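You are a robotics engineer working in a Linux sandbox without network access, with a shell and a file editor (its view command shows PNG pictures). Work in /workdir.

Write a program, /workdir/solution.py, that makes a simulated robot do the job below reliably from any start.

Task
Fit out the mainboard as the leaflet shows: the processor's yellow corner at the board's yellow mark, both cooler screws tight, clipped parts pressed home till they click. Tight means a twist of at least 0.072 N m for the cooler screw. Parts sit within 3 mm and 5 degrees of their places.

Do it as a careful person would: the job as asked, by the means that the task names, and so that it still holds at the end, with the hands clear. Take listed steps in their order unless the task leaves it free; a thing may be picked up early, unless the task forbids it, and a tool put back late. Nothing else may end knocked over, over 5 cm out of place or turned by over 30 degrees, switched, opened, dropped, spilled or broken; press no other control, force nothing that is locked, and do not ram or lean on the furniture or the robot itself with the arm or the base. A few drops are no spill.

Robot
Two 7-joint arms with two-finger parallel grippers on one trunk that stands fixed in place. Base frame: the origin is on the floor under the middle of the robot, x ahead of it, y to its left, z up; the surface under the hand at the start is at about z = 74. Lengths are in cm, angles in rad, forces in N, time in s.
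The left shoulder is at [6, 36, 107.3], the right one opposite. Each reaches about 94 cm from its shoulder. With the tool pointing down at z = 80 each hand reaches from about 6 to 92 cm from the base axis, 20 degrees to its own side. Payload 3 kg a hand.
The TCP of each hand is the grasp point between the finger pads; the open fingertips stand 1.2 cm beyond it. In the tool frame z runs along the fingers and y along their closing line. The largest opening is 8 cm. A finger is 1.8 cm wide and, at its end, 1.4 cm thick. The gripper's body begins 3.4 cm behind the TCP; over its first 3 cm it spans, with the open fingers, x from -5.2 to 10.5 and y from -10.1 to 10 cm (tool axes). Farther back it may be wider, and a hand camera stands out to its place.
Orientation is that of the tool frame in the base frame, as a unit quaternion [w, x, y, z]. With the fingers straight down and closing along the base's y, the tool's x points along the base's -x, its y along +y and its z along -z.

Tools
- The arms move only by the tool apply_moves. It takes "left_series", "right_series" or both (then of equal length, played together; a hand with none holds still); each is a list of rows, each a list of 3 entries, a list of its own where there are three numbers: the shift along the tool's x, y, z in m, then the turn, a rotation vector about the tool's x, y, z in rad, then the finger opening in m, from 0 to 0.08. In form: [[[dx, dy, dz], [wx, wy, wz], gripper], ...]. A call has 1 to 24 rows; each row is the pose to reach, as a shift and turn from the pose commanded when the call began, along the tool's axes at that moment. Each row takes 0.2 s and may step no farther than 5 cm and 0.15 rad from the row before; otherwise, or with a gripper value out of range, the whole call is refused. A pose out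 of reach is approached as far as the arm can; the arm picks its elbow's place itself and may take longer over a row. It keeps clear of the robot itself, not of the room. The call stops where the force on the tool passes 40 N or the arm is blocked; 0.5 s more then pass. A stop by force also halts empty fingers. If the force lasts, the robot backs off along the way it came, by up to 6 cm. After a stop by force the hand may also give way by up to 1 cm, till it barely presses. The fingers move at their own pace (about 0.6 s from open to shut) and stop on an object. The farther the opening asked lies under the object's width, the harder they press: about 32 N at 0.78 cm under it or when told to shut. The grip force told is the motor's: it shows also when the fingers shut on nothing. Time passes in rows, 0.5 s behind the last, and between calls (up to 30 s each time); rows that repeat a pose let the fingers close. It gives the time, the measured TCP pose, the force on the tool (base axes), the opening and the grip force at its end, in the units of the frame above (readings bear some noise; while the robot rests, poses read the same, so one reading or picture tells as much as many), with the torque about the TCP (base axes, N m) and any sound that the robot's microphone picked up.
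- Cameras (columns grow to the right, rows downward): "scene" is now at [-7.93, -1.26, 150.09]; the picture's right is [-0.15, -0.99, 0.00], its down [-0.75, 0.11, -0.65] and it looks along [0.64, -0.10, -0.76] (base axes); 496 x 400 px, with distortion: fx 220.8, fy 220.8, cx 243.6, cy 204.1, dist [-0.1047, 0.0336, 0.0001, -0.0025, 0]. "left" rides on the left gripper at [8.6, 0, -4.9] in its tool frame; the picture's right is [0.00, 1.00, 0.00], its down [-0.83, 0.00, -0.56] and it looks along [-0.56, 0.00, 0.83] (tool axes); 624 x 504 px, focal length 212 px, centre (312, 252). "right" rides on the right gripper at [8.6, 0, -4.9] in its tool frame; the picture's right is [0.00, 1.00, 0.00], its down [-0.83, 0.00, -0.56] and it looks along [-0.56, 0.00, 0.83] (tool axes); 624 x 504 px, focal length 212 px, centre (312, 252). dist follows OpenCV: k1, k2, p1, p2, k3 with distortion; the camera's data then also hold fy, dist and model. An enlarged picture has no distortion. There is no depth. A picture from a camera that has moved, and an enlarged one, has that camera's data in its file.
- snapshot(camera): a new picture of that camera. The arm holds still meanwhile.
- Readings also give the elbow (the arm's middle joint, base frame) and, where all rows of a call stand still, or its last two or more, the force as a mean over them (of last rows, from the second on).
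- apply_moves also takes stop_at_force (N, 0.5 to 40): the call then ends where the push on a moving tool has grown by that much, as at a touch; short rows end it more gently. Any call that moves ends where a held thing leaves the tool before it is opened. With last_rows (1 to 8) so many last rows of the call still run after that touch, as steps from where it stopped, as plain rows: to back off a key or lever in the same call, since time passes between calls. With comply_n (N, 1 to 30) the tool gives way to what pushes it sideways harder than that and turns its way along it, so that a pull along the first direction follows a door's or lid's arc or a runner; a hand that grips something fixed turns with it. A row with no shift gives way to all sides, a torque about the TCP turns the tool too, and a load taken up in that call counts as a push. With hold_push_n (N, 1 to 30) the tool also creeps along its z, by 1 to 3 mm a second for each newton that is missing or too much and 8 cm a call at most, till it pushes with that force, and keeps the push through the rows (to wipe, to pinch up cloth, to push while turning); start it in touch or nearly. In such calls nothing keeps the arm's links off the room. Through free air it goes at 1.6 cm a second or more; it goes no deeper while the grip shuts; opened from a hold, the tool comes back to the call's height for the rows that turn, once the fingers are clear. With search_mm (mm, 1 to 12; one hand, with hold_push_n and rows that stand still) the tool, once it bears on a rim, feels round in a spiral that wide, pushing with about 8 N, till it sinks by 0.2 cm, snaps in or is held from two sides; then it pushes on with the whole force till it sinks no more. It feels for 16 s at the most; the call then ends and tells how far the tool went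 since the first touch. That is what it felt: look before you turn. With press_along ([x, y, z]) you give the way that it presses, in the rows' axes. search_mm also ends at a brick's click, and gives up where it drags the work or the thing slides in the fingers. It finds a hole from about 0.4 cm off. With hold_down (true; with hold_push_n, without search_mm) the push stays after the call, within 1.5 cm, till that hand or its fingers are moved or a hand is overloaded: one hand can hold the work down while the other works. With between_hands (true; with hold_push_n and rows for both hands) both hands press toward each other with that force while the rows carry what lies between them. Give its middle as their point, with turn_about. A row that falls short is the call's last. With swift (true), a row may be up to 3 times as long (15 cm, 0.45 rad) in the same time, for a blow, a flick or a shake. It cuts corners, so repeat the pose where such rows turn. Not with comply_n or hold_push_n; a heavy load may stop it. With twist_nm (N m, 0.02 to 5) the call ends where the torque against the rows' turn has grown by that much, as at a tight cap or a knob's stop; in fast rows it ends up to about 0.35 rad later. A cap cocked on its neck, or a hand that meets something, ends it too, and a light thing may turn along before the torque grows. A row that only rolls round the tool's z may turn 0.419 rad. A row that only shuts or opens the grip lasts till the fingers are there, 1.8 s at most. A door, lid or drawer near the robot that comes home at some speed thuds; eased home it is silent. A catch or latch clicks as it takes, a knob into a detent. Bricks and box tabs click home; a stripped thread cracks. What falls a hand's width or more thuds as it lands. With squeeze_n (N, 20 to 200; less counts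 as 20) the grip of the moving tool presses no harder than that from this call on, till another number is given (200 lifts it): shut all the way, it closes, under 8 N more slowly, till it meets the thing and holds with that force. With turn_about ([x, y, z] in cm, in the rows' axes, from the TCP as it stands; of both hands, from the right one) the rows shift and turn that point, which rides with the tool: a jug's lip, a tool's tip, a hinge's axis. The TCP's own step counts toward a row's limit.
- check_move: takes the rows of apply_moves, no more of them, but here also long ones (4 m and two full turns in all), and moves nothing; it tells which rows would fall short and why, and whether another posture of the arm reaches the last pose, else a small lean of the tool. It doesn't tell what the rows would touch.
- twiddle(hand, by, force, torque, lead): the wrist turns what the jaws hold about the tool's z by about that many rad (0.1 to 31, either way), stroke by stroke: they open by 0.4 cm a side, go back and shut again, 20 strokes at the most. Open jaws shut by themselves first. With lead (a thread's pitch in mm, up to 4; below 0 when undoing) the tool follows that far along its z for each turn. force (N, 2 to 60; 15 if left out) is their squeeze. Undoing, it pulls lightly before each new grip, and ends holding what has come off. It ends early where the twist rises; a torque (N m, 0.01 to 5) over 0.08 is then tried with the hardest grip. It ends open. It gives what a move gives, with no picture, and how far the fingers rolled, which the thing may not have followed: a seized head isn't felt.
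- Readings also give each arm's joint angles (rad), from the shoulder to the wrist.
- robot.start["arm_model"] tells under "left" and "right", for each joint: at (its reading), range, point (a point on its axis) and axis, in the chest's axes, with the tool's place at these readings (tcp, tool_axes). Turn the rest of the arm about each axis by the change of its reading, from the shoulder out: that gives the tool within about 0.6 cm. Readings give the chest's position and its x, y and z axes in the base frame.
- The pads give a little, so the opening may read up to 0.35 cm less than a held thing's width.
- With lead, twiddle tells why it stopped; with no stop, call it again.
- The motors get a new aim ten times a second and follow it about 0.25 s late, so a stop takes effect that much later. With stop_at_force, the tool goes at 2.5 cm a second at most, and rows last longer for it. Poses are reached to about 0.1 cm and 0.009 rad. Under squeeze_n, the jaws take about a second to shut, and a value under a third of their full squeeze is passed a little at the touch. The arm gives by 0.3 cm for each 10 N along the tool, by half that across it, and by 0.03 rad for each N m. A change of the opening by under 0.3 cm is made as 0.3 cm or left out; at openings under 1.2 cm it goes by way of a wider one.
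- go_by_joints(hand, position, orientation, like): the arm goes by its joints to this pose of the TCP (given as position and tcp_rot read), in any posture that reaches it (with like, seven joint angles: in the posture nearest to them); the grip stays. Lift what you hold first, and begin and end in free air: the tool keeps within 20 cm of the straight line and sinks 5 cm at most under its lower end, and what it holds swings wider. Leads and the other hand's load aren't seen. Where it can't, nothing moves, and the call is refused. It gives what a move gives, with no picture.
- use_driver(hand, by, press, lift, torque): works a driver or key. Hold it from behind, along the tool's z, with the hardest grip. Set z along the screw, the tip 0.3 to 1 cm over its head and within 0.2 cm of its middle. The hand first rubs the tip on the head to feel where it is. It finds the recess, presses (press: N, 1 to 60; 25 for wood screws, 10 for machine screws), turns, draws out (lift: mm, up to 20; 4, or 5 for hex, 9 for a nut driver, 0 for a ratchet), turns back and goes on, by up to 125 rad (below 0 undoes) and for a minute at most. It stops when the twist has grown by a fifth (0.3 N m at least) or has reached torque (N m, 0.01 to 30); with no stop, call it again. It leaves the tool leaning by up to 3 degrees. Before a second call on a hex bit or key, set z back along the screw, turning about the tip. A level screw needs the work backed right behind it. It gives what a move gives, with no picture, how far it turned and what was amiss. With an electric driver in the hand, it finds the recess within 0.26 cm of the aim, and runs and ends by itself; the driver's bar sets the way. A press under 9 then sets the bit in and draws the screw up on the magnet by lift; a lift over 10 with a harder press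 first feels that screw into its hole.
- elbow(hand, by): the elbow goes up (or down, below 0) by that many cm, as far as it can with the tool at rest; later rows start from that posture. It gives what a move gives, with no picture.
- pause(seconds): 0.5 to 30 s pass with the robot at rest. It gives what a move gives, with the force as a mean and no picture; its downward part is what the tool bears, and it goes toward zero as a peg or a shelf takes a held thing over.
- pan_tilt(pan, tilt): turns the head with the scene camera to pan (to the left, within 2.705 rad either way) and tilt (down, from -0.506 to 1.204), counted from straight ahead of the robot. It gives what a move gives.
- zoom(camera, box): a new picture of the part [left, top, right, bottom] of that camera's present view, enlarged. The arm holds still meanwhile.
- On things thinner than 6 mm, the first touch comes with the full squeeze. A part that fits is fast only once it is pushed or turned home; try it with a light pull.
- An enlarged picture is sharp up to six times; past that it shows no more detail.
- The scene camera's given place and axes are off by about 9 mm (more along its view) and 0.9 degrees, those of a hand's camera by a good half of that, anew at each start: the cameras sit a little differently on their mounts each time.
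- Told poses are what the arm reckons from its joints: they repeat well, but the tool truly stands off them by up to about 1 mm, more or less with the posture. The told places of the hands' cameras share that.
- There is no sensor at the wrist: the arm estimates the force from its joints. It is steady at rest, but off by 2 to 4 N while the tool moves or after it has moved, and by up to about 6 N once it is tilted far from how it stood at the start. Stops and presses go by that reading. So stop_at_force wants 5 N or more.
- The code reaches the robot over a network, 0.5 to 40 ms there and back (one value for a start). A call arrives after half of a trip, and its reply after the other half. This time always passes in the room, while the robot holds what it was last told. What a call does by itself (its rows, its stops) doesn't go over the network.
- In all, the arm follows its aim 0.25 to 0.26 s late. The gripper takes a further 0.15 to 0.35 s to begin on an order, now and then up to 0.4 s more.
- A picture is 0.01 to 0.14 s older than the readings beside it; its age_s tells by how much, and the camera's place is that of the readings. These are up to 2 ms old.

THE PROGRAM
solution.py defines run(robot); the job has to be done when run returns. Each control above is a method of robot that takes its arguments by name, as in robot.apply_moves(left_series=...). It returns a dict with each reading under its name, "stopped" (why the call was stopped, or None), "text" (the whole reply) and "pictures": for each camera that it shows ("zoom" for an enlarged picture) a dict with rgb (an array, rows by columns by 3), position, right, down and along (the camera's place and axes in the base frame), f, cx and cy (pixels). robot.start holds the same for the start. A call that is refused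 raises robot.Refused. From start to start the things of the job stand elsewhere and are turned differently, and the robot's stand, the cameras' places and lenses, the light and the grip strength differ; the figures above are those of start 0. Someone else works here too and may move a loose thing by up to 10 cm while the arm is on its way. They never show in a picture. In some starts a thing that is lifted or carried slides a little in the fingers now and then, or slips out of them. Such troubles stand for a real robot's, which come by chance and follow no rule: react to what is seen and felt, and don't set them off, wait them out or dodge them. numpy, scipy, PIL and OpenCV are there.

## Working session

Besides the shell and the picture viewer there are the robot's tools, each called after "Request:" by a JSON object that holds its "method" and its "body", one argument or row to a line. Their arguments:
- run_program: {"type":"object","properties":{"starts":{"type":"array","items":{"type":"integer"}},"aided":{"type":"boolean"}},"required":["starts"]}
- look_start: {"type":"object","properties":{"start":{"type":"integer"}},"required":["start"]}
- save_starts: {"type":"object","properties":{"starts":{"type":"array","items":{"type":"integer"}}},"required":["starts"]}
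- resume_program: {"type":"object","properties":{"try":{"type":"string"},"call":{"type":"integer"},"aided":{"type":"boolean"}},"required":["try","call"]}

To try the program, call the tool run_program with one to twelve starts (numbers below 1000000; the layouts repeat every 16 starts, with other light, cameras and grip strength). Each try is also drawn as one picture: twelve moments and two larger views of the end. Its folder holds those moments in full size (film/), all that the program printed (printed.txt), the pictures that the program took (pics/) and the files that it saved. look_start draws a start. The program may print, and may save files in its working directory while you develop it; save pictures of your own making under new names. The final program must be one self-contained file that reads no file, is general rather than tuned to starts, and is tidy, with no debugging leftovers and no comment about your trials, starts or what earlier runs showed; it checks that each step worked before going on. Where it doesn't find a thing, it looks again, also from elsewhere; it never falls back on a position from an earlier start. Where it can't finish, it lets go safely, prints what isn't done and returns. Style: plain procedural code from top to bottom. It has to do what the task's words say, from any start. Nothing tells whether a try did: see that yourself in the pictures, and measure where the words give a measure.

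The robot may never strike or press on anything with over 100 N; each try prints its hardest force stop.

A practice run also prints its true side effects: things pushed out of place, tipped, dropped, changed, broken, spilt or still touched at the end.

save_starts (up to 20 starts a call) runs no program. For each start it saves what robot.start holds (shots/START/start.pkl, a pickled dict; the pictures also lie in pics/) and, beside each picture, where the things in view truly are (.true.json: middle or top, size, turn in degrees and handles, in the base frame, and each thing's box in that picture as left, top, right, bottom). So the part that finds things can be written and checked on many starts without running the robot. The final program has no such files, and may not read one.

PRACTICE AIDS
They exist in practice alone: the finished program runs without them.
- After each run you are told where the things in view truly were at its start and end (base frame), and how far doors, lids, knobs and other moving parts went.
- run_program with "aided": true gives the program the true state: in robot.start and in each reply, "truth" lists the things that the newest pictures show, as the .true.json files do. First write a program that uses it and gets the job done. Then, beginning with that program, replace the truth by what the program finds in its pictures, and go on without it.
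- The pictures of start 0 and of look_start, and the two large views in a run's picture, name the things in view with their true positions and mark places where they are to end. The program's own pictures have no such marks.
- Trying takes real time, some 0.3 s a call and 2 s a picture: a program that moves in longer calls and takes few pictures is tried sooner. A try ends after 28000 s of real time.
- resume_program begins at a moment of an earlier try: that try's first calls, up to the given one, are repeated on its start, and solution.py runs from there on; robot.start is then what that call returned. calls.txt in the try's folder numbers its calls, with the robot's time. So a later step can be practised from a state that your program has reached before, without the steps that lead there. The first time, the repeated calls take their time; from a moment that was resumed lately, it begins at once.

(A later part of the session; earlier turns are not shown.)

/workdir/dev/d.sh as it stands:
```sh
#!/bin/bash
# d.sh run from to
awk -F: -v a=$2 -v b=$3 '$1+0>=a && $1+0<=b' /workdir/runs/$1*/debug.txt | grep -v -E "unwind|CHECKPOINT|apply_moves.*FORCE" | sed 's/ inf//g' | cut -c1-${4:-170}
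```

```bash
cd /workdir
dev/d.sh 038_start183 590 640 170 | grep -v TRUE; echo; dev/d.sh 038_start182 440 600 150 | grep -E "plan|pick|Trying|tip|drive|TRAVEL|stand"; ls runs/038_start183/*.pkl | xargs -n1 basename | tr '\n' ' '
```

```text
591: over [0.01 -0.02 0.87 | -0.2 -0.2 -0.1]
592: lowered [0.02 -0.06 0.56 | -0.2 -0.2 -0.1]
593: lowered [0.05 0.03 0.03 | -0.2 -0.2 -0.1]
593: seated [0.05 0.03 0.03 | -0.2 -0.2 -0.1]
598: after [-0.00 0.02 -0.05 | 0.4 -1.6 -0.1] 0.9
604: inspect driver (68.41 -61.69 74.65 y-82.4 t0.0) (68.41 -61.77 74.65 y-81.9 t0.0) 0.66 [1.261]
604: plan driver False 1.0365287938153802
604: pick driver right [0.00 0.00 19.40 | 0.0 -0.0 90.0] 5.800000000000001
608: hover driver [-0.06 -0.02 -0.02 | 0.0 0.0 2.0] 0.63 4.25
611: reach in [0.03 0.01 0.01 | 0.2 0.2 0.1]
612: shut 4.22 4.2 r f[2.0,0.3,1.4] tq[-0.16,0.27,0.04] w4.22 g35 | 
613: Trying again: the right hand has no clear way
618: tip [-0.00 0.12 0.03 | 0.2 -0.0 -0.7] [0.72, 0.7, 0.55, 0.63, 0.41, 0.65, 0.46]
621: driver back [-0.10 0.12 0.02 | 0.4 0.4 -0.2]
626: inspect driver (68.41 -61.77 74.65 y-81.9 t0.0) (68.39 -61.82 74.64 y-82.4 t0.0) 0.67 [1.25]
626: plan driver False 1.402193997502481
626: pick driver right [0.00 0.00 19.56 | -9.4 9.4 89.6] 5.800000000000001
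630: hover driver [-0.03 -0.08 -0.01 | 0.0 0.0 0.5] 0.47 4.25
633: reach in [0.02 -0.04 -0.01 | 0.2 0.3 -0.1]
634: shut 4.2 4.2 r f[2.6,0.1,1.9] tq[-0.15,0.15,0.05] w4.20 g36 | 
635: Trying again: the right hand has no clear way
640: tip [-0.07 0.36 0.06 | 1.2 0.2 -0.1] [0.89, 0.89, 0.74, 0.89, 0.74, 0.88, 0.63]

446: inspect driver (70.90 -50.74 74.65 y-95.5 t0.0) (70.84 -50.78 74.65 y-95.9 t0.0) 0.64 [1.156]
446: plan driver False 0.715043778786061
446: pick driver right [0.00 0.00 19.40 | 0.0 -0.0 90.0] 5.800000000000001
450: hover driver [-0.01 -0.06 -0.02 | 0.0 0.0 -0.2] 0.57 4.25
455: Trying again: the right hand has no clear way
459: TRUE held driver off(tool) [-0.53 -0.01 -4.45] in tool [-0.02 -0.01  4.13] yaw -96.0 tilt 0 belief (70.83 -50.78 82.70 y-96.0 t0.1)
459: TRUE moved electric cross screwdriver [70.9, -50.8, 98.0] -96.0 0 first [ 70.8 -50.8  89.9  -9.5   0. ]
460: TRUE held driver off(tool) [-0.53 -0.01 -4.45] in tool [-0.02 -0.01  4.13] yaw -96.0 tilt 0 belief (70.83 -50.78 82.70 y-96.0 t0.1)
460: tip [0.01 0.15 0.01 | 0.1 0.0 0.4] [0.74, 0.73, 0.55, 0.49, 0.45, 0.59, 0.46]
463: driver back [-0.02 0.09 -0.02 | 0.3 0.2 0.3]
468: inspect driver (70.84 -50.78 74.65 y-95.9 t0.0) (70.76 -50.83 74.65 y-96.4 t0.0) 0.61 [1.136]
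468: plan driver False 0.8943941776407576
468: pick driver right [0.00 0.00 19.40 | 0.0 -0.0 -90.0] 5.800000000000001
474: hover driver [-0.13 -0.12 -0.02 | -0.0 -0.0 -0.4] 0.47 4.25
485: Trying again: the right hand has no clear way
489: TRUE held driver off(tool) [ 0.52  0.07 -4.39] in tool [0.01 0.07 4.19] yaw -97.0 tilt 1 belief (70.62 -50.91 82.66 y-96.5 t0.4)
490: TRUE held driver off(tool) [ 0.52  0.07 -4.39] in tool [0.01 0.07 4.19] yaw -97.0 tilt 1 belief (70.62 -50.91 82.66 y-96.5 t0.4)
490: tip [-0.03 0.30 0.01 | 1.3 -0.0 0.0] [0.53, 0.38, 0.53, 0.48, 0.41, 0.49, 0.39]
493: driver back [-0.04 -0.05 -0.00 | 0.0 0.1 -0.2]
500: inspect driver (70.76 -50.83 74.65 y-96.4 t0.0) (70.76 -50.44 74.65 y-91.0 t0.0) 0.56 [1.142]
503: inspect driver (70.76 -50.83 74.65 y-96.4 t0.0) (70.89 -50.80 74.69 y-96.1 t0.9) 0.73 [1.195]
503: plan driver False 1.206356949393673
503: pick driver right [0.00 0.00 19.56 | -9.4 9.4 89.6] 5.800000000000001
508: hover driver [-0.01 0.02 -0.00 | -0.0 -0.0 0.3] 0.57 4.25
513: Trying again: the right hand has no clear way
517: TRUE held driver off(tool) [ 0.47 -0.03 -4.31] in tool [-0.86 -0.03  4.28] yaw -96.0 tilt 1 belief (70.84 -50.75 82.64 y-96.2 t0.6)
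518: TRUE held driver off(tool) [ 0.47 -0.03 -4.31] in tool [-0.86 -0.03  4.28] yaw -96.0 tilt 1 belief (70.84 -50.75 82.64 y-96.2 t0.6)
518: tip [0.01 0.03 0.00 | 0.1 0.0 0.0] [0.82, 0.83, 0.8, 0.87, 0.44, 0.85, 0.45]
521: driver back [0.06 -0.02 0.01 | -0.1 0.0 0.0]
526: inspect driver (70.89 -50.80 74.69 y-96.1 t0.9) (70.88 -50.85 74.69 y-95.9 t0.9) 0.63 [1.151]
526: plan driver False 1.3009139648086512
526: pick driver right [0.00 0.00 19.56 | 9.4 -9.4 89.6] 5.800000000000001
530: hover driver [0.00 -0.04 -0.01 | -0.0 -0.0 0.0] 0.66 4.25
540: TRUE held driver off(tool) [-1.35  0.07 -4.21] in tool [0.93 0.07 4.23] yaw 80.0 tilt 0 belief (54.59 -13.78 81.75 y79.6 t0.2)
540: TRUE moved electric cross screwdriver [54.6, -13.9, 97.0] 80.0 0 first [ 70.8 -50.8  89.9  -9.5   0. ]
541: TRUE held driver off(tool) [-1.35  0.07 -4.21] in tool [0.93 0.07 4.23] yaw 80.0 tilt 0 belief (54.59 -13.78 81.75 y79.6 t0.2)
541: tip [0.01 -0.21 0.02 | -0.9 0.0 0.1] [0.58, 0.63, 0.55, 0.63, 0.48, 0.57, 0.41]
550: drive [0.03 -0.15 -0.36 | -0.3 0.2 0.3] r f[0.2,-1.3,7.2] tq[-0.05,0.33,-0.07] w4.20 g36 | 
551: drive [0.01 -0.15 -0.59 | -0.3 0.0 0.3] r f[-0.3,-0.6,6.9] tq[-0.05,0.3,-0.08] w4.20 g36 | 
552: drive [0.04 -0.15 -0.65 | -0.3 0.2 0.9] r f[-0.4,-1.6,8.3] tq[0.02,0.24,0.29] w4.20 g36 | heard: click
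559: TRUE held driver off(tool) [-1.38 -0.   -4.17] in tool [ 0.93 -0.02  4.23] yaw 57.0 tilt 1 belief (55.00 -4.41 81.77 y56.8 t0.2)
559: TRUE moved electric cross screwdriver [55.1, -4.4, 97.0] 57.0 1 first [ 70.8 -50.8  89.9  -9.5   0. ]
560: TRUE held driver off(tool) [-1.38 -0.   -4.17] in tool [ 0.93 -0.02  4.23] yaw 57.0 tilt 1 belief (55.00 -4.41 81.77 y56.8 t0.2)
560: tip [-0.01 0.02 -0.01 | -0.0 0.1 0.0] [0.64, 0.64, 0.5, 0.57, 0.38, 0.51, 0.3]
567: drive [-0.04 -0.10 -0.30 | -0.2 0.3 -0.0] r f[0.3,-0.6,7.9] tq[-0.14,0.11,0.05] w4.20 g36 | 
568: drive [-0.04 -0.10 -0.54 | -0.2 0.3 -0.0] r f[0.3,-0.5,7.0] tq[-0.16,0.08,0.05] w4.20 g35 | 
569: drive [-0.03 -0.12 -0.67 | -0.3 0.3 0.6] r f[1.1,0.2,7.9] tq[-0.19,0.08,0.33] w4.20 g35 | heard: click
573: Trying again: the right hand has no clear way
574: Trying again: the right hand has no clear way
580: TRUE held driver off(tool) [-1.39  0.01 -4.18] in tool [ 0.9  -0.01  4.24] yaw -96.0 tilt 1 belief (70.69 -50.81 82.67 y-96.0 t0.7)
581: TRUE held driver off(tool) [-1.39  0.01 -4.18] in tool [ 0.9  -0.01  4.24] yaw -96.0 tilt 1 belief (70.69 -50.81 82.67 y-96.0 t0.7)
581: tip [0.02 0.05 -0.03 | 0.1 -0.1 -0.0] [0.65, 0.64, 0.62, 0.55, 0.39, 0.44, 0.31]
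584: driver back [0.05 -0.05 -0.04 | -0.1 -0.2 -0.1]
590: plan fan False 31 1.7
590: pick fan left [-0.00 -0.03 1.61 | -9.4 9.4 89.6] 6.8
log.pkl state_chipset_sink_277.pkl state_cooler_346.pkl state_drive_sink_241.pkl state_frame_132.pkl state_low_sink_165.pkl state_meeting_421.pkl state_meeting_570.pkl state_over_chipset_sink_268.pkl state_over_cooler_334.pkl state_over_drive_sink_232.pkl state_over_frame_120.pkl state_over_low_sink_156.pkl state_over_processor_87.pkl state_over_screw_1_437.pkl state_over_screw_2_588.pkl state_over_tall_sink_190.pkl state_picked_screw_1_409.pkl state_picked_screw_2_482.pkl state_picked_screw_2_559.pkl state_processor_97.pkl state_screw_1_455.pkl state_screw_2_598.pkl state_stock_55.pkl state_tall_sink_205.pkl 
```

```bash
cd /workdir; dev/d.sh 038_start179 780 1014 150 | grep -E "plan|pick|Trying|handover|TRAVEL|put down|shut|seat costs|in hand" | sed 's/video card//'; ls runs/038_start179/*.pkl | xargs -n1 basename | grep -E "video|meeting" | tr '\n' ' '; echo; dev/d.sh 038_start178 395 512 170 | grep -v TRUE | cut -c1-140 | head -40
```

```text
791: plan  False 29
791: pick  right [7.40 0.26 3.44 | -89.6 -9.4 9.4] 6.59
807: shut 5.58 5.79 r f[1.4,0.2,-1.3] tq[0.07,0.12,-0.08] w5.58 g36 | 
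810: in hand  [-0.01 0.06 -0.02 | -0.2 0.2 -0.4] 0.89 5.58
810: seat costs
810: handover (57.90 24.20 83.91 y-138.3 t63.6) [0.30 -0.97 5.56 | 0.0 -24.0 0.0] 2.1
819: in hand  [0.01 0.03 -0.00 | 0.1 -0.1 -0.2] 0.88 5.58
826: shut 2.11 2.1 l f[1.1,-0.6,-2.4] tq[-0.3,0.16,-0.12] w2.11 g36 | 
831: in hand  [-0.09 0.04 0.01 | 0.2 -0.3 0.5] 0.8 2.11
831: seat costs 0.4
834: Trying again: the left hand has no clear way
835: put down  (49.57 28.02 80.97 y40.9 t63.5)
840: in hand  [-0.04 0.01 0.03 | 0.2 0.1 0.0] 0.74 2.11
884: plan  False 32
884: pick  right [7.40 0.10 3.44 | -90.0 -0.0 0.0] 6.59
900: shut 5.56 5.79 r f[-0.4,-0.9,-0.9] tq[-0.16,0.06,-0.06] w5.56 g36 | 
903: in hand  [0.00 0.10 -0.02 | -0.2 0.3 -0.1] 0.93 5.56
903: seat costs
903: handover (44.24 18.73 81.68 y149.9 t48.4) [0.30 -0.97 5.30 | 0.0 -0.0 0.0] 2.1
911: in hand  [0.00 0.01 0.00 | 0.1 -0.0 -0.1] 0.97 5.56
918: shut 2.11 2.1 l f[-0.1,-0.7,3.2] tq[0.15,0.47,-0.2] w2.11 g36 | 
923: in hand  [-0.08 0.07 0.16 | -0.2 0.4 -0.0] 0.81 2.11
923: seat costs 0.3
923: Trying again: the right hand has no clear way
924: put down  (50.43 29.43 77.80 y14.7 t48.6)
973: plan  False 43
973: pick  right [7.40 0.10 3.44 | -0.0 -127.3 -127.3] 6.59
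986: shut 5.58 5.79 r f[0.4,-0.7,-0.3] tq[-0.03,0.15,0.1] w5.58 g36 | 
989: in hand  [-0.02 -0.04 -0.02 | -0.1 -0.1 -0.1] 0.81 5.58
989: seat costs
989: handover (67.65 11.30 81.71 y-150.2 t48.3) [0.30 -0.97 5.30 | 0.0 -0.0 0.0] 2.1
999: in hand  [-0.05 -0.06 0.03 | -0.2 0.0 -0.3] 0.92 5.58
1006: shut 2.11 2.1 l f[0.2,0.0,-1.6] tq[-0.23,0.12,0.09] w2.11 g36 | 
1011: in hand  [-0.04 0.02 0.03 | -0.0 -0.0 0.3] 0.72 2.11
1011: seat costs 0.3
1014: Trying again: the left hand has no clear way
state_meeting_1002.pkl state_meeting_429.pkl state_meeting_506.pkl state_meeting_822.pkl state_meeting_914.pkl state_picked_video_card_810.pkl state_picked_video_card_903.pkl state_picked_video_card_989.pkl 
408: inspect screw 1 (60.78 -12.65 75.09 y-66.4 t32.9) (60.97 -13.15 74.89 y-67.1 t18.5) 0.48 [0.477]
411: inspect screw 1 (60.78 -12.65 75.09 y-66.4 t32.9) (60.82 -12.71 75.07 y-66.2 t30.8) 0.3 [0.443]
415: inspect screw 1 (60.65 -14.01 75.31 y74.8 t29.2) (60.71 -14.16 75.39 y69.6 t39.1) 0.38 [0.448]
418: inspect screw 1 (60.65 -14.01 75.31 y74.8 t29.2) (60.61 -13.90 75.23 y76.3 t24.2) 0.27 [0.413]
421: inspect screw 1 (60.64 -12.82 75.87 y-72.0 t77.8) (60.72 -12.90 75.82 y-78.4 t72.2) 0.19 [0.434]
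424: inspect screw 1 (60.56 -17.06 75.97 y-150.5 t121.4) (60.57 -17.05 75.99 y-150.7 t122.6) 0.34 [0.693]
427: inspect screw 1 (60.56 -17.06 75.97 y-150.5 t121.4) (60.61 -16.80 76.49 y-168.3 t135.7) 0.57 [0.746]
430: inspect screw 1 (55.79 -13.33 76.39 y-90.1 t0.0) (55.52 -13.63 76.39 y-78.9 t0.0) 0.3 [0.46]
433: inspect screw 1 (55.79 -13.33 76.39 y-90.1 t0.0) (55.89 -13.07 76.13 y-42.5 t33.7) 0.2 [0.493]
437: inspect screw 1 (69.79 -26.82 74.17 y0.0 t75.0) (69.79 -26.82 74.17 y0.0 t75.0) 0.0 [0.017]
441: inspect screw 1 (62.61 -22.29 74.17 y0.0 t75.0) (62.88 -22.09 74.17 y0.2 t75.0) 0.2 [0.128]
444: inspect screw 1 (55.44 -23.07 74.17 y0.0 t75.0) (55.44 -23.05 74.17 y-2.4 t75.0) 0.32 [0.139]
447: inspect screw 1 (55.44 -23.07 74.17 y0.0 t75.0) (55.51 -23.05 74.19 y0.9 t75.2) 0.32 [0.049]
447: plan screw 1 False 0
447: plan screw 1 True 0
447: Trying again: no hand can take the screw 1
450: inspect screw 1 (60.61 -16.80 76.49 y-165.6 t135.7) (60.62 -16.79 76.49 y-168.0 t135.7) 0.49 [0.929]
453: inspect screw 1 (60.61 -16.80 76.49 y-165.6 t135.7) (60.63 -16.79 76.47 y-146.6 t135.9) 0.59 [0.732]
453: plan screw 1 False 0
453: plan screw 1 True 0
453: Trying again: no hand can take the screw 1
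456: inspect screw 1 (60.63 -16.79 76.47 y-165.4 t135.9) (60.61 -16.78 76.47 y-168.5 t135.9) 0.5 [0.922]
459: inspect screw 1 (60.63 -16.79 76.47 y-165.4 t135.9) (60.63 -16.78 76.47 y-147.5 t137.0) 0.53 [0.739]
496: inspect screw 1 (57.63 -7.13 75.80 y141.9 t67.9) (57.63 -7.13 75.80 y141.9 t67.9) 0.0 [0.474]
499: inspect screw 1 (58.04 -8.72 77.09 y102.2 t68.9) (58.04 -8.72 77.09 y102.2 t68.9) 0.0 [0.513]
502: inspect screw 1 (58.18 -9.15 77.72 y109.2 t69.7) (58.65 -9.15 78.18 y161.9 t85.2) 0.73 [0.791]
505: inspect screw 1 (58.18 -9.15 77.72 y109.2 t69.7) (58.18 -8.64 78.06 y143.0 t70.6) 0.83 [0.853]
505: plan screw 1 False 0
505: plan screw 1 True 0
505: Trying again: no hand can take the screw 1
509: inspect screw 1 (58.18 -8.64 78.06 y82.8 t70.6) (58.72 -8.13 78.06 y98.3 t70.6) 0.74 [0.782]
509: plan screw 1 False 0
509: plan screw 1 True 0
509: Trying again: no hand can take the screw 1
512: inspect screw 1 (58.72 -8.13 78.06 y98.3 t70.6) (58.67 -7.48 78.06 y95.4 t70.6) 0.73 [0.79]
512: plan screw 1 False 0
512: plan screw 1 True 0
512: Trying again: no hand can take the screw 1
```

```bash
cd /workdir; ls; wc -l src/*
```

```text
dev
pics
runs
shots
solution.py
src
start0
    90 src/a_base.py
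   225 src/b_models.py
    69 src/c1_arm.py
    62 src/c2_clear.py
   225 src/c_move.py
   341 src/d_see.py
    60 src/e_look.py
   217 src/f_find.py
   156 src/f_locate.py
   285 src/g_plan.py
   182 src/h_hold.py
   215 src/i_fit.py
   108 src/j_screws.py
    50 src/k_run.py
  2285 total
```

```bash
cd /workdir; cat src/a_base.py src/b_models.py src/c1_arm.py src/c2_clear.py
```

```text
"""Fits out the mainboard: processor, frame, heat sinks, cooler, screws, fan, memory and cards.

Lengths are in cm and poses are 4 x 4 matrices in the base frame. Every thing has a model made of
coloured boxes, which is matched to the hand cameras' pictures and is used to keep the hands clear.
"""
from types import SimpleNamespace

import cv2
import numpy as np
from scipy.optimize import least_squares
from scipy.spatial import cKDTree
from scipy.spatial.transform import Rotation

HANDS = ("left", "right")
TABLE = 74.0
S = SimpleNamespace()  # all that is known about the robot and the things


class Trouble(Exception):
    """A step did not work."""


class NoWay(Trouble):
    """A hand cannot get somewhere."""


# ---------------------------------------------------------------- poses

def shift(x=0.0, y=0.0, z=0.0):
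    pose = np.eye(4)
    pose[:3, 3] = x, y, z
    return pose


def spin(vector):
    pose = np.eye(4)
    pose[:3, :3] = cv2.Rodrigues(np.array(vector, float))[0]
    return pose


def turn(axis, degrees):
    return spin(np.eye(3)["xyz".index(axis)] * np.radians(degrees))


def flat(x, y, z, yaw):
    return shift(x, y, z) @ turn("z", yaw)


def nudge(six):
    """The pose of a shift and a rotation vector."""
    return shift(*six[:3]) @ spin(six[3:6])


def inverse(pose):
    return np.linalg.inv(pose)


def apply(pose, points):
    return np.asarray(points, float) @ pose[:3, :3].T + pose[:3, 3]


def rotation_vector(pose):
    return Rotation.from_matrix(pose[..., :3, :3]).as_rotvec()


def six_of(pose):
    """The pose's shift and rotation vector."""
    return np.append(pose[:3, 3], rotation_vector(pose))


def apart(a, b):
    """The distance and the angle in degrees between two poses."""
    step = inverse(a) @ b
    return np.linalg.norm(step[:3, 3]), np.degrees(np.linalg.norm(rotation_vector(step)))


def heading(pose):
    return np.degrees(np.arctan2(pose[1, 0], pose[0, 0]))


def unit(vectors):
    return vectors / (np.linalg.norm(vectors, axis=-1, keepdims=True) + 1e-12)


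def raised(pose, height):
    return shift(z=height) @ pose


DOWN = turn("y", 180)  # fingers down, camera on the robot's side


# ---------------------------------------------------------------- the things

FIN = 0.06  # half the thickness of a cooling fin


def box(colour, x, y, z, corner=0.0):
    """An upright box with rounded corners; a single number stands for the range -x to x."""
    low, high = np.transpose([r if isinstance(r, tuple) else (-r, r) for r in (x, y, z)])
    return [(colour, (low + high) / 2, (high - low) / 2, corner)]


def rod(colour, radius, bottom, top):
    return box(colour, radius, radius, (bottom, top), radius)


def spot(colour, radius, z):
    """A hole or a round patch in a top face."""
    return rod(colour, radius, z, z + 0.002)


def at(boxes, xs, ys):
    return [(colour, middle + [x, y, 0], half, corner) for x in np.atleast_1d(xs) for y in np.atleast_1d(ys)
            for colour, middle, half, corner in boxes]


def finned(colour, half_x, half_y, count, fins, top, holes):
    """A heat sink: a plate with two holes and a row of fins that run along y."""
    return (box(colour, half_x, half_y, (0, 0.3), 0.2) + at(spot(None, 0.18, 0.3), *holes)
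            + at(box(colour, FIN, fins[1], (0.3, top)), np.linspace(-1, 1, count) * (fins[0] - FIN), 0))


def slot(x, y, half_x, half_y):
    return at(box("white", half_x, half_y, (0, 0.7)), x, y)


SHAPES = {
    "board": (
        box("dark", 12.6, 11.1, (-1.6, -1.1)) + box("dark", 11.5, 10, (-0.16, 0))
        + at(box("dark", 2.27, 2.27, (0, 0.3)) + box("gold", 1.7, 1.7, (0.3, 0.302)), -1.4, 4)
        + slot((6.6, 9), 2.8, 0.36, 6.925) + slot(-3.2, -4.4, 4.525, 0.36) + slot(-6.35, -8.8, 1.375, 0.36)
        + at(box(None, 0.7, 0.85, (0, 1.4)), -10.9, (7.6, 2.8, -1.8))
        + at(box(None, 0.7, 0.85, (0, 2.5)), -10.9, (5.2, 0.4))
        + at(box("dark", 0.48, 2.6, (0, 1.25)), 10.8, 2.4) + at(box("dark", 1.3, 0.3, (0, 0.65)), 2, -9.3)
        + at(rod(None, 0.3, 0, 0.7), -6.9, (7.5, 6.6, 2.1, 1.2)) + at(rod(None, 0.3, 0, 0.7), (3.2, 4.1), 8.8)
        + at(rod(None, 0.3, 0, 0.7), (-2, -1.1, -0.2), -9.3) + at(rod(None, 0.92, 0, 0.35), 2.8, -7.6)
        + at(rod(None, 0.5, 0, 0.96), (-6.1, 3.3), 4)
        + at(rod(None, 0.15, 0, 1.9), 2.3, 5.2) + at(rod(None, 0.15, 0, 1.9), -5.1, 2.8)
        + at(rod(None, 0.15, 0, 0.85), -8.6, (1.7, 7.1)) + at(rod(None, 0.15, 0, 0.85), (-4.2, 1.4), 8.8)
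        + at(rod(None, 0.15, 0, 0.85), (-7, -0.2), -1.4) + at(rod(None, 0.15, 0, 0.85), (6.3, 9.7), -6.8)),
    "processor": box("green", 1.875, 1.875, (0, 0.12)) + box(None, 1.575, 1.575, (0.12, 0.44)),
    "frame": (at(box("red", 2.89, 0.262, (0, 0.7)), 0, (-2.628, 2.628))
              + at(box("red", 0.262, 2.89, (0, 0.7)), (-2.628, 2.628), 0)),
    "low sink": finned("green", 3.3, 0.8, 14, (2.4, 0.8), 1.5, ((-2.8, 2.8), 0)),
    "tall sink": finned("blue", 1.1, 3.2, 6, (1.1, 2.3), 2.2, (0, (-2.7, 2.7))),
    "drive sink": finned("gold", 3.9, 1.1, 17, (3, 1.1), 1.0, ((-3.4, 3.4), 0)),
    "chipset sink": finned("purple", 2.2, 1.8, 7, (1.3, 1.8), 1.2, ((-1.7, 1.7), 0)),
    "cooler": (
        box(None, 1.7, 1.7, (0, 0.28)) + box("grey", 5.4, 1.7, (0.28, 0.58), 0.2)
        + box("grey", 2.9, 2.9, (0.58, 0.93))
        + at(box("busy", FIN, 2.9, (0.93, 3)), np.linspace(-2.84, 2.84, 19), 0)
        + at(rod(None, 0.15, 3, 3.6), (-2.5, 2.5), (-2.5, 2.5)) + at(spot(None, 0.27, 0.58), (-4.7, 4.7), 0)
        + at(spot(None, 0.18, 0.58), 3.7, 1.2) + at(spot(None, 0.18, 0.58), -3.7, -1.2)),
    "fan": (box(None, 3, 3, (0, 1.5), 0.3) + box("white", 3, 3, (1.5, 1.502), 0.3) + spot("brown", 2.82, 1.502)
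            + spot(None, 1.05, 1.504) + at(spot(None, 0.18, 1.502), (-2.5, 2.5), (-2.5, 2.5))),
    "screw": rod("busy", 0.16, 0, 0.1) + rod("busy", 0.225, 0.1, 1) + rod("busy", 0.45, 1, 1.33)
             + rod("busy", 0.36, 1.33, 1.4),
    "memory": (box("gold", 0.07, 6.665, (0, 0.55)) + box("teal", 0.33, 6.55, (0.55, 3.33))
               + box("white", 0.29, (-5.85, 4.5), (3.33, 3.42)) + box("orange", 0.35, (4.5, 6.5), (2, 3.5))),
    "network card": (
        box("gold", 1.11, 0.08, (0, 0.56)) + box("green", (-2.54, 4.5), 0.08, (0.56, 5))
        + box(None, (-2.66, -2.54), (-1.3, 0.1), (0.46, 6)) + box("dark", (0.5, 3.07), (-0.68, -0.08), (1.6, 4.2))
        + box(None, (-2.45, -0.64), (-0.68, -0.08), (2.35, 3.97))),
    "video card": (
        box("gold", 4.26, 0.08, (0, 0.54)) + box("dark", (-5.71, 9.29), 0.08, (0.54, 6.33))
        + box("red", (-5.45, 9), (-1.93, -0.08), (0.82, 6.1))
        + box(None, (-5.83, -5.71), (-2.05, 0.08), (0.2, 6.75))),
    "rest": box("orange", 2.8, 2.8, (0, 0.4)) + box(None, 1.3, 1.3, (0.4, 1.5)),
    "block": box("orange", 4, 1.8, (0, 1.4), 0.2) + at(spot(None, 0.245, 1.4), (-1.8, 1.8), 0),
    "holder": (
        box("white", 8.77, 11.75, (0, 0.58))
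        + at(box("white", 0.6, 0.23, (0.58, 2.8)), (-4, 4), (6.35, 9))
        + at(box("white", 0.5, 0.9, (0.58, 1.4)), (-4, 4), 7.5)
        + at(box("white", 0.6, 0.23, (0.58, 2.8)), (-2.4, 2), (-0.35, 1.05))
        + at(box("white", 0.65, 0.23, (0.58, 2.2)), (-5.4, 3.4), (-11.02, -9.78, -6.62, -5.38))),
    "leaflet": box("paper", (0, 0.3), 21, (0, 30)),
    "stand": (box("wood", 9.5, 3.5, (0, 6.9), 0.4) + at(spot(None, 0.45, 6.9), 4.2, 0)
              + at(rod("blue", 1.35, 9.5, 19.4), -4.2, 0)),
    "driver": (rod(None, 0.08, 0, 0.7) + rod(None, 0.3, 0.7, 9.3) + rod("dark", 1.4, 9.3, 11.5)
               + box("red", 0.4, (-3.05, 0), (9.8, 10.55)) + box("orange", 2.1, 2.1, (11.5, 21.7), 0.6)
               + at(box("dark", 0.015, 1.28, (12.57, 18.97)), (-2.1, 2.1), 0)),
}

# The gold dots that are printed on the board, in tenths of a mm.
DOTS = np.array([pair.split(",") + [0] for pair in """
@DOTS@
    """.split()], float) / 100


def within(points, boxes):
    """Which points lie in one of the boxes."""
    _, middles, halves, corners = map(np.array, zip(*boxes))
    beyond = np.abs(points[:, None] - middles) - halves
    sideways = np.linalg.norm(np.maximum(beyond[..., :2] + corners[:, None], 0), axis=-1)
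    return ((sideways <= corners) & (beyond[..., 2] < 0)).any(1)


def spaced(half, step):
    count = max(1, round(2 * half / step))
    return ((np.arange(count) + 0.5) / count * 2 - 1) * half


def samples_of(middle, half, corner, step):
    """Points on a box's edges, as (point, normal, other normal, rounded), and on its faces, with normals."""
    rim, edges, faces, up = [], [], [], np.eye(3)[2]
    for quarter in range(4):
        sign = np.array([(1, 1), (-1, 1), (-1, -1), (1, -1)][quarter] + (0,))
        out, onward = turn("z", 90 * quarter)[:3, :2].T
        straight = half @ np.abs(onward) - corner
        rim += [(out * half + onward * s, out) for s in spaced(straight, step) if straight > 1e-6]
        pivot = sign * (half - corner)
        if corner:
            normals = [out * np.cos(a) + onward * np.sin(a) for a in np.linspace(0, np.pi / 2, 7)]
            rim += [(pivot + corner * unit(a + b), unit(a + b)) for a, b in zip(normals, normals[1:])]
            uprights = [(pivot + corner * unit(a + b), a, b, True) for a, b in zip(normals, normals[1:])]
        else:
            uprights = [(pivot, out, onward, False)]
        edges += [(p + z * up, a, b, rounded) for p, a, b, rounded in uprights
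                  for z in spaced(half[2], step) if half[2] > 0.07]
    for side in (up, -up) if half[2] > 0.01 else (up,):
        edges += [(p + side * half, side, normal, False) for p, normal in rim]
        faces += [(np.array([x, y, side[2] * half[2]]), side) for x in spaced(half[0], step)
                  for y in spaced(half[1], step)
                  if np.hypot(*np.maximum(np.abs([x, y]) - half[:2] + corner, 0)) <= corner]
    faces += [(p + z * up, normal) for p, normal in rim for z in spaced(half[2], step) if half[2] > 0.01]
    return [(middle + p, *rest) for p, *rest in edges], [(middle + p, normal) for p, normal in faces]


def build_model(boxes):
    """The outer edges, coloured faces and solid boxes of a shape."""
    solids = [b for b in boxes if b[2][2] > 0.01]
    low = np.min([middle - half for _, middle, half, _ in solids], 0)
    high = np.max([middle + half for _, middle, half, _ in solids], 0)
    radius = np.linalg.norm(high - low) / 2
    edges, faces, random = [], [], np.random.default_rng(0)
    outer_fin = max(middle[0] * (abs(half[0] - FIN) < 1e-6) for _, middle, half, _ in boxes)
    for colour, middle, half, corner in boxes:
        on_edges, on_faces = samples_of(middle, half, corner, max(0.06, radius / 30))
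        inner_fin = abs(half[0] - FIN) < 1e-6 and abs(middle[0]) < outer_fin - 0.01  # easily taken for the next one
        edges += [(*edge, half[2] > 0.01) for edge in on_edges if not inner_fin or random.random() < 0.15]
        faces += [(p, normal, COLOURS.index(colour)) for p, normal in on_faces if colour]
    point, one, other, rounded, solid = map(np.array, zip(*edges))
    buried = within(point + 0.01 * unit(one + other), solids)
    for a, b in ((one, other), (other, one)):
        buried |= within(point + 0.01 * (a - b), solids) & solid & ~rounded
    model = SimpleNamespace(middle=(low + high) / 2, half=(high - low) / 2, radius=radius)
    model.edge, model.one, model.other, model.rounded = (a[~buried] for a in (point, one, other, rounded))
    model.tangent = unit(np.cross(model.one, model.other))
    point, normal, colour = map(np.array, zip(*faces))
    bare = ~within(point + 0.001 * normal, boxes)
    model.face, model.normal, model.colour = point[bare], normal[bare], colour[bare]
    model.boxes = (np.array([shift(*b[1]) for b in solids]), np.array([b[2] for b in solids]))
    model.cores = (model.boxes[0], np.array([b[2] - 0.3 * b[3] * np.array([1, 1, 0]) for b in solids]))
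    add_sketch(model)
    return model


def add_sketch(model):
    """Adds a few of the model's points, and from which of the SIGHTS each one can be seen."""
    random = np.random.default_rng(0)
    edges = random.permutation(len(model.edge))[:1500]
    faces = random.permutation(len(model.face))[:1000]
    eyes = model.middle + SIGHTS * (15 + 2 * model.radius)
    edges_seen = np.array([visible_edges(model, eye, model.cores, edges) for eye in eyes])
    faces_seen = np.array([visible_faces(model, eye, model.cores, faces) for eye in eyes])
    model.sketch = [(edges[np.argsort(~e, kind="stable")[:min(e.sum(), 160)]],
                     faces[np.argsort(~f, kind="stable")[:min(f.sum(), 100)]])
                    for e, f in zip(edges_seen, faces_seen)]


def covered(points, eye, boxes):
    """Which points are hidden from the eye by one of the boxes, given as poses and half sizes."""
    poses, halves = boxes
    hidden = np.zeros(len(points), bool)
    for pose, half in zip(poses, halves):
        start = (points - pose[:3, 3]) @ pose[:3, :3]
        way = (eye - pose[:3, 3]) @ pose[:3, :3] - start + 1e-9
        a, b = (-half - start) / way, (half - start) / way
        enter, leave = np.minimum(a, b).max(1), np.maximum(a, b).min(1)
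        hidden |= (enter < leave) & (leave > 0) & (enter < 1)
    return hidden


def visible_edges(model, eye, boxes, chosen=slice(None)):
    point, one, other = model.edge[chosen], model.one[chosen], model.other[chosen]
    a, b = ((eye - point) * one).sum(1) > 0, ((eye - point) * other).sum(1) > 0
    seen = np.where(model.rounded[chosen], a != b, a | b)
    seen[seen] = ~covered((point + 0.015 * (one + other))[seen], eye, boxes)
    return seen


def visible_faces(model, eye, boxes, chosen=slice(None)):
    point, normal = model.face[chosen], model.normal[chosen]
    facing = (unit(eye - point) * normal).sum(1)
    seen = facing > np.random.default_rng(0).random(len(point))  # slanted faces count less
    seen[seen] = ~covered((point + 0.01 * normal)[seen], eye, boxes)
    return seen


def sphere_points(count):
    z = spaced(1, 2 / count)
    angle = np.arange(count) * np.pi * (3 - np.sqrt(5))
    return np.column_stack([np.sqrt(1 - z * z) * np.cos(angle), np.sqrt(1 - z * z) * np.sin(angle), z])


SIGHTS = sphere_points(120)
HUES = dict(red=2, orange=20, brown=25, wood=35, gold=43, green=128, teal=173, blue=-137, purple=-94)
COLOURS = list(HUES) + ["dark", "white", "paper", "grey", "busy"]


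def model_of(name):
    kind = name.rstrip(" 12")
    if kind not in S.models:
        S.models[kind] = build_model(SHAPES[kind])
    return S.models[kind]

# ---------------------------------------------------------------- the arms

def forward(hand, angles):
    """For rows of joint angles: the tool's poses, and a point on each joint's axis, and the axes."""
    arm = S.arms[hand]
    poses, points, axes = np.tile(S.chest, (len(angles), 1, 1)), [], []
    for point, axis, angle in zip(np.array(arm["point"]), unit(np.array(arm["axis"])), (angles - arm["at"]).T):
        points.append(poses[:, :3, :3] @ point + poses[:, :3, 3])
        axes.append(poses[:, :3, :3] @ axis)
        joint = np.tile(np.eye(4), (len(angles), 1, 1))
        joint[:, :3, :3] = Rotation.from_rotvec(angle[:, None] * axis).as_matrix()
        joint[:, :3, 3] = point - joint[:, :3, :3] @ point
        poses = poses @ joint
    end = shift(*arm["tcp"])
    end[:3, :3] = Rotation.from_matrix(np.transpose(arm["tool_axes"])).as_matrix()
    return poses @ end, np.stack(points, 1), np.stack(axes, 1)


def jacobian(poses, points, axes):
    return np.concatenate([np.cross(axes, poses[:, None, :3, 3] - points) / 50, axes], 2).transpose(0, 2, 1)


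def side_of(hand):
    return 1 if hand == "left" else -1


def other_hand(hand):
    return HANDS[hand == "left"]


def shoulder(hand):
    return apply(S.chest, S.arms[hand]["point"][0])


def outward(hand, point):
    """The direction from the shoulder to the point, in degrees."""
    x, y = (np.asarray(point)[..., :2] - shoulder(hand)[:2]).T
    return np.degrees(np.arctan2(y, x))


def yaw_of(poses):
    """The tool's turn about its own z, apart from its lean; 0 with the camera on the robot's side."""
    turned = poses[..., :3, :3] @ DOWN[:3, :3]
    return np.degrees(np.arctan2(turned[..., 1, 0] - turned[..., 0, 1], turned[..., 0, 0] + turned[..., 1, 1]))


def postures(hand, goals):
    """Joint angles with the elbow up for each goal, and how far they are from their limits (below 0: too far)."""
    goals = np.asarray(goals)
    low, high = np.transpose(S.arms[hand]["range"])
    low[3] = 0.45  # the arm is fully stretched here
    bearing = np.radians(outward(hand, goals[:, :3, 3] - 20 * goals[:, :3, 2]))
    angles = np.tile([0, 0.5, 0, 1.8, 0, 0.9, 0.0], (len(goals), 1))
    angles[:, 0] = -side_of(hand) * bearing
    angles[:, 6] = side_of(hand) * (np.radians(yaw_of(goals)) - bearing)
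    for _ in range(30):
        poses, points, axes = forward(hand, angles)
        miss = np.hstack([(goals - poses)[:, :3, 3] / 50, rotation_vector(goals @ inverse(poses))])
        slopes = np.delete(jacobian(poses, points, axes), 2, 2)
        step = np.linalg.solve(slopes.transpose(0, 2, 1) @ slopes + 2e-4 * np.eye(6),
                               slopes.transpose(0, 2, 1) @ miss[..., None])[..., 0]
        angles += np.insert(step * (0.4 / np.maximum(np.abs(step).max(1), 0.4))[:, None], 2, 0, 1)
        angles[:, :6] = angles[:, :6].clip(low[:6], high[:6])
    centre = (low[6] + high[6]) / 2
    angles[:, 6] = (angles[:, 6] - centre + np.pi) % (2 * np.pi) + centre - np.pi
    room = np.minimum(angles - low, high - angles).min(1)
    room = np.minimum(room, np.maximum(angles[:, 5] - 0.02, 0.05))  # the wrist is awkward when it is straight
    return angles, np.minimum(room, 1) - 30 * np.maximum(np.linalg.norm(miss, axis=1) - 0.001, 0) - 0.01

# ---------------------------------------------------------------- keeping clear

def hand_boxes(opening):
    """The fingers, the gripper and its camera in the tool's frame, as poses and half sizes."""
    parts = []
    for side in (-1, 1):
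        for half, thick, z in ((0.9, 1.45, (-0.6, 1.2)), (1.05, 2.0, (-1.4, -0.6)), (1.05, 2.7, (-3.4, -1.4))):
            parts += at(box(None, half, thick / 2, z), 0, side * (opening + thick) / 2)
    parts += (box(None, 3.15, 10.15, (-10.5, -3.4)) + box(None, (-5.3, -3), 1.8, (-10, -4.2))
              + box(None, (6.5, 10.6), 1.6, (-9, -3.4)) + box(None, (3, 6.5), 1.8, (-10.5, -6))
              + box(None, 5, 5, (-21, -10.5)))
    return np.array([shift(*part[1]) for part in parts]), np.array([part[2] for part in parts])


def boxes_of(name):
    return placed(model_of(name).boxes, S.things[name])


def obstacles(*left_out):
    held = [load[0] for load in S.held.values() if load]
    return joined(placed(hand_boxes(8), shift(z=-100)),
                  *[boxes_of(name) for name in S.things if name not in left_out and name not in held])


def gaps(poses, own, others, floor=TABLE):
    """For each pose, the least gap of the boxes that it carries to the others and the table, up to 3 cm."""
    moved = np.asarray(poses)[:, None] @ own[0]
    reach = (np.abs(moved[..., :3, :3]) @ own[1][..., None])[..., 0]
    least = np.minimum((moved[..., 2, 3] - reach[..., 2]).min(1) - floor, 3)
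    other_reach = (np.abs(others[0][:, :3, :3]) @ others[1][..., None])[..., 0]
    near = np.ones(moved.shape[:2] + (len(other_reach),), bool)
    for k in range(3):
        near &= np.abs(moved[..., k, 3, None] - others[0][:, k, 3]) < reach[..., k, None] + other_reach[:, k] + 3
    pairs = np.argwhere(near)
    for first in range(0, len(pairs), 20000):
        pose, mine, other = pairs[first:first + 20000].T
        a, b = moved[pose, mine, :3, :3].transpose(0, 2, 1), others[0][other, :3, :3].transpose(0, 2, 1)
        axes = unit(np.concatenate([a, b, np.cross(a[:, :, None], b[:, None]).reshape(-1, 9, 3)], 1))
        apart_ = np.abs(axes @ (moved[pose, mine, :3, 3] - others[0][other, :3, 3])[..., None])
        apart_ -= np.abs(axes @ a.transpose(0, 2, 1)) @ own[1][mine, :, None]
        apart_ -= np.abs(axes @ b.transpose(0, 2, 1)) @ others[1][other, :, None]
        apart_[np.linalg.norm(axes, axis=2) < 0.5] = -np.inf
        np.minimum.at(least, pose, apart_.max((1, 2)))
    return least


def arm_gaps(hand, angles):
    """The least gap of the wrist and the forearm to the things."""
    points = forward(hand, angles)[1]
    cube = (np.eye(4)[None], np.full((1, 3), 6.5))
    places = [shift(*(p[5] + share * (p[3] - p[5]))) for p in points for share in (0, 0.3, 0.6)]
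    return gaps(places, cube, obstacles()).reshape(-1, 3).min(1)


def carried(hand):
    """The boxes of the hand and of what it holds, in the tool's frame."""
    boxes = hand_boxes(S.opening[hand] if not S.held[hand] else width(hand))
    if S.held[hand]:
        name, grip = S.held[hand]
        boxes = joined(boxes, placed((shift(*model_of(name).middle)[None], model_of(name).half[None]), grip))
    return boxes
```

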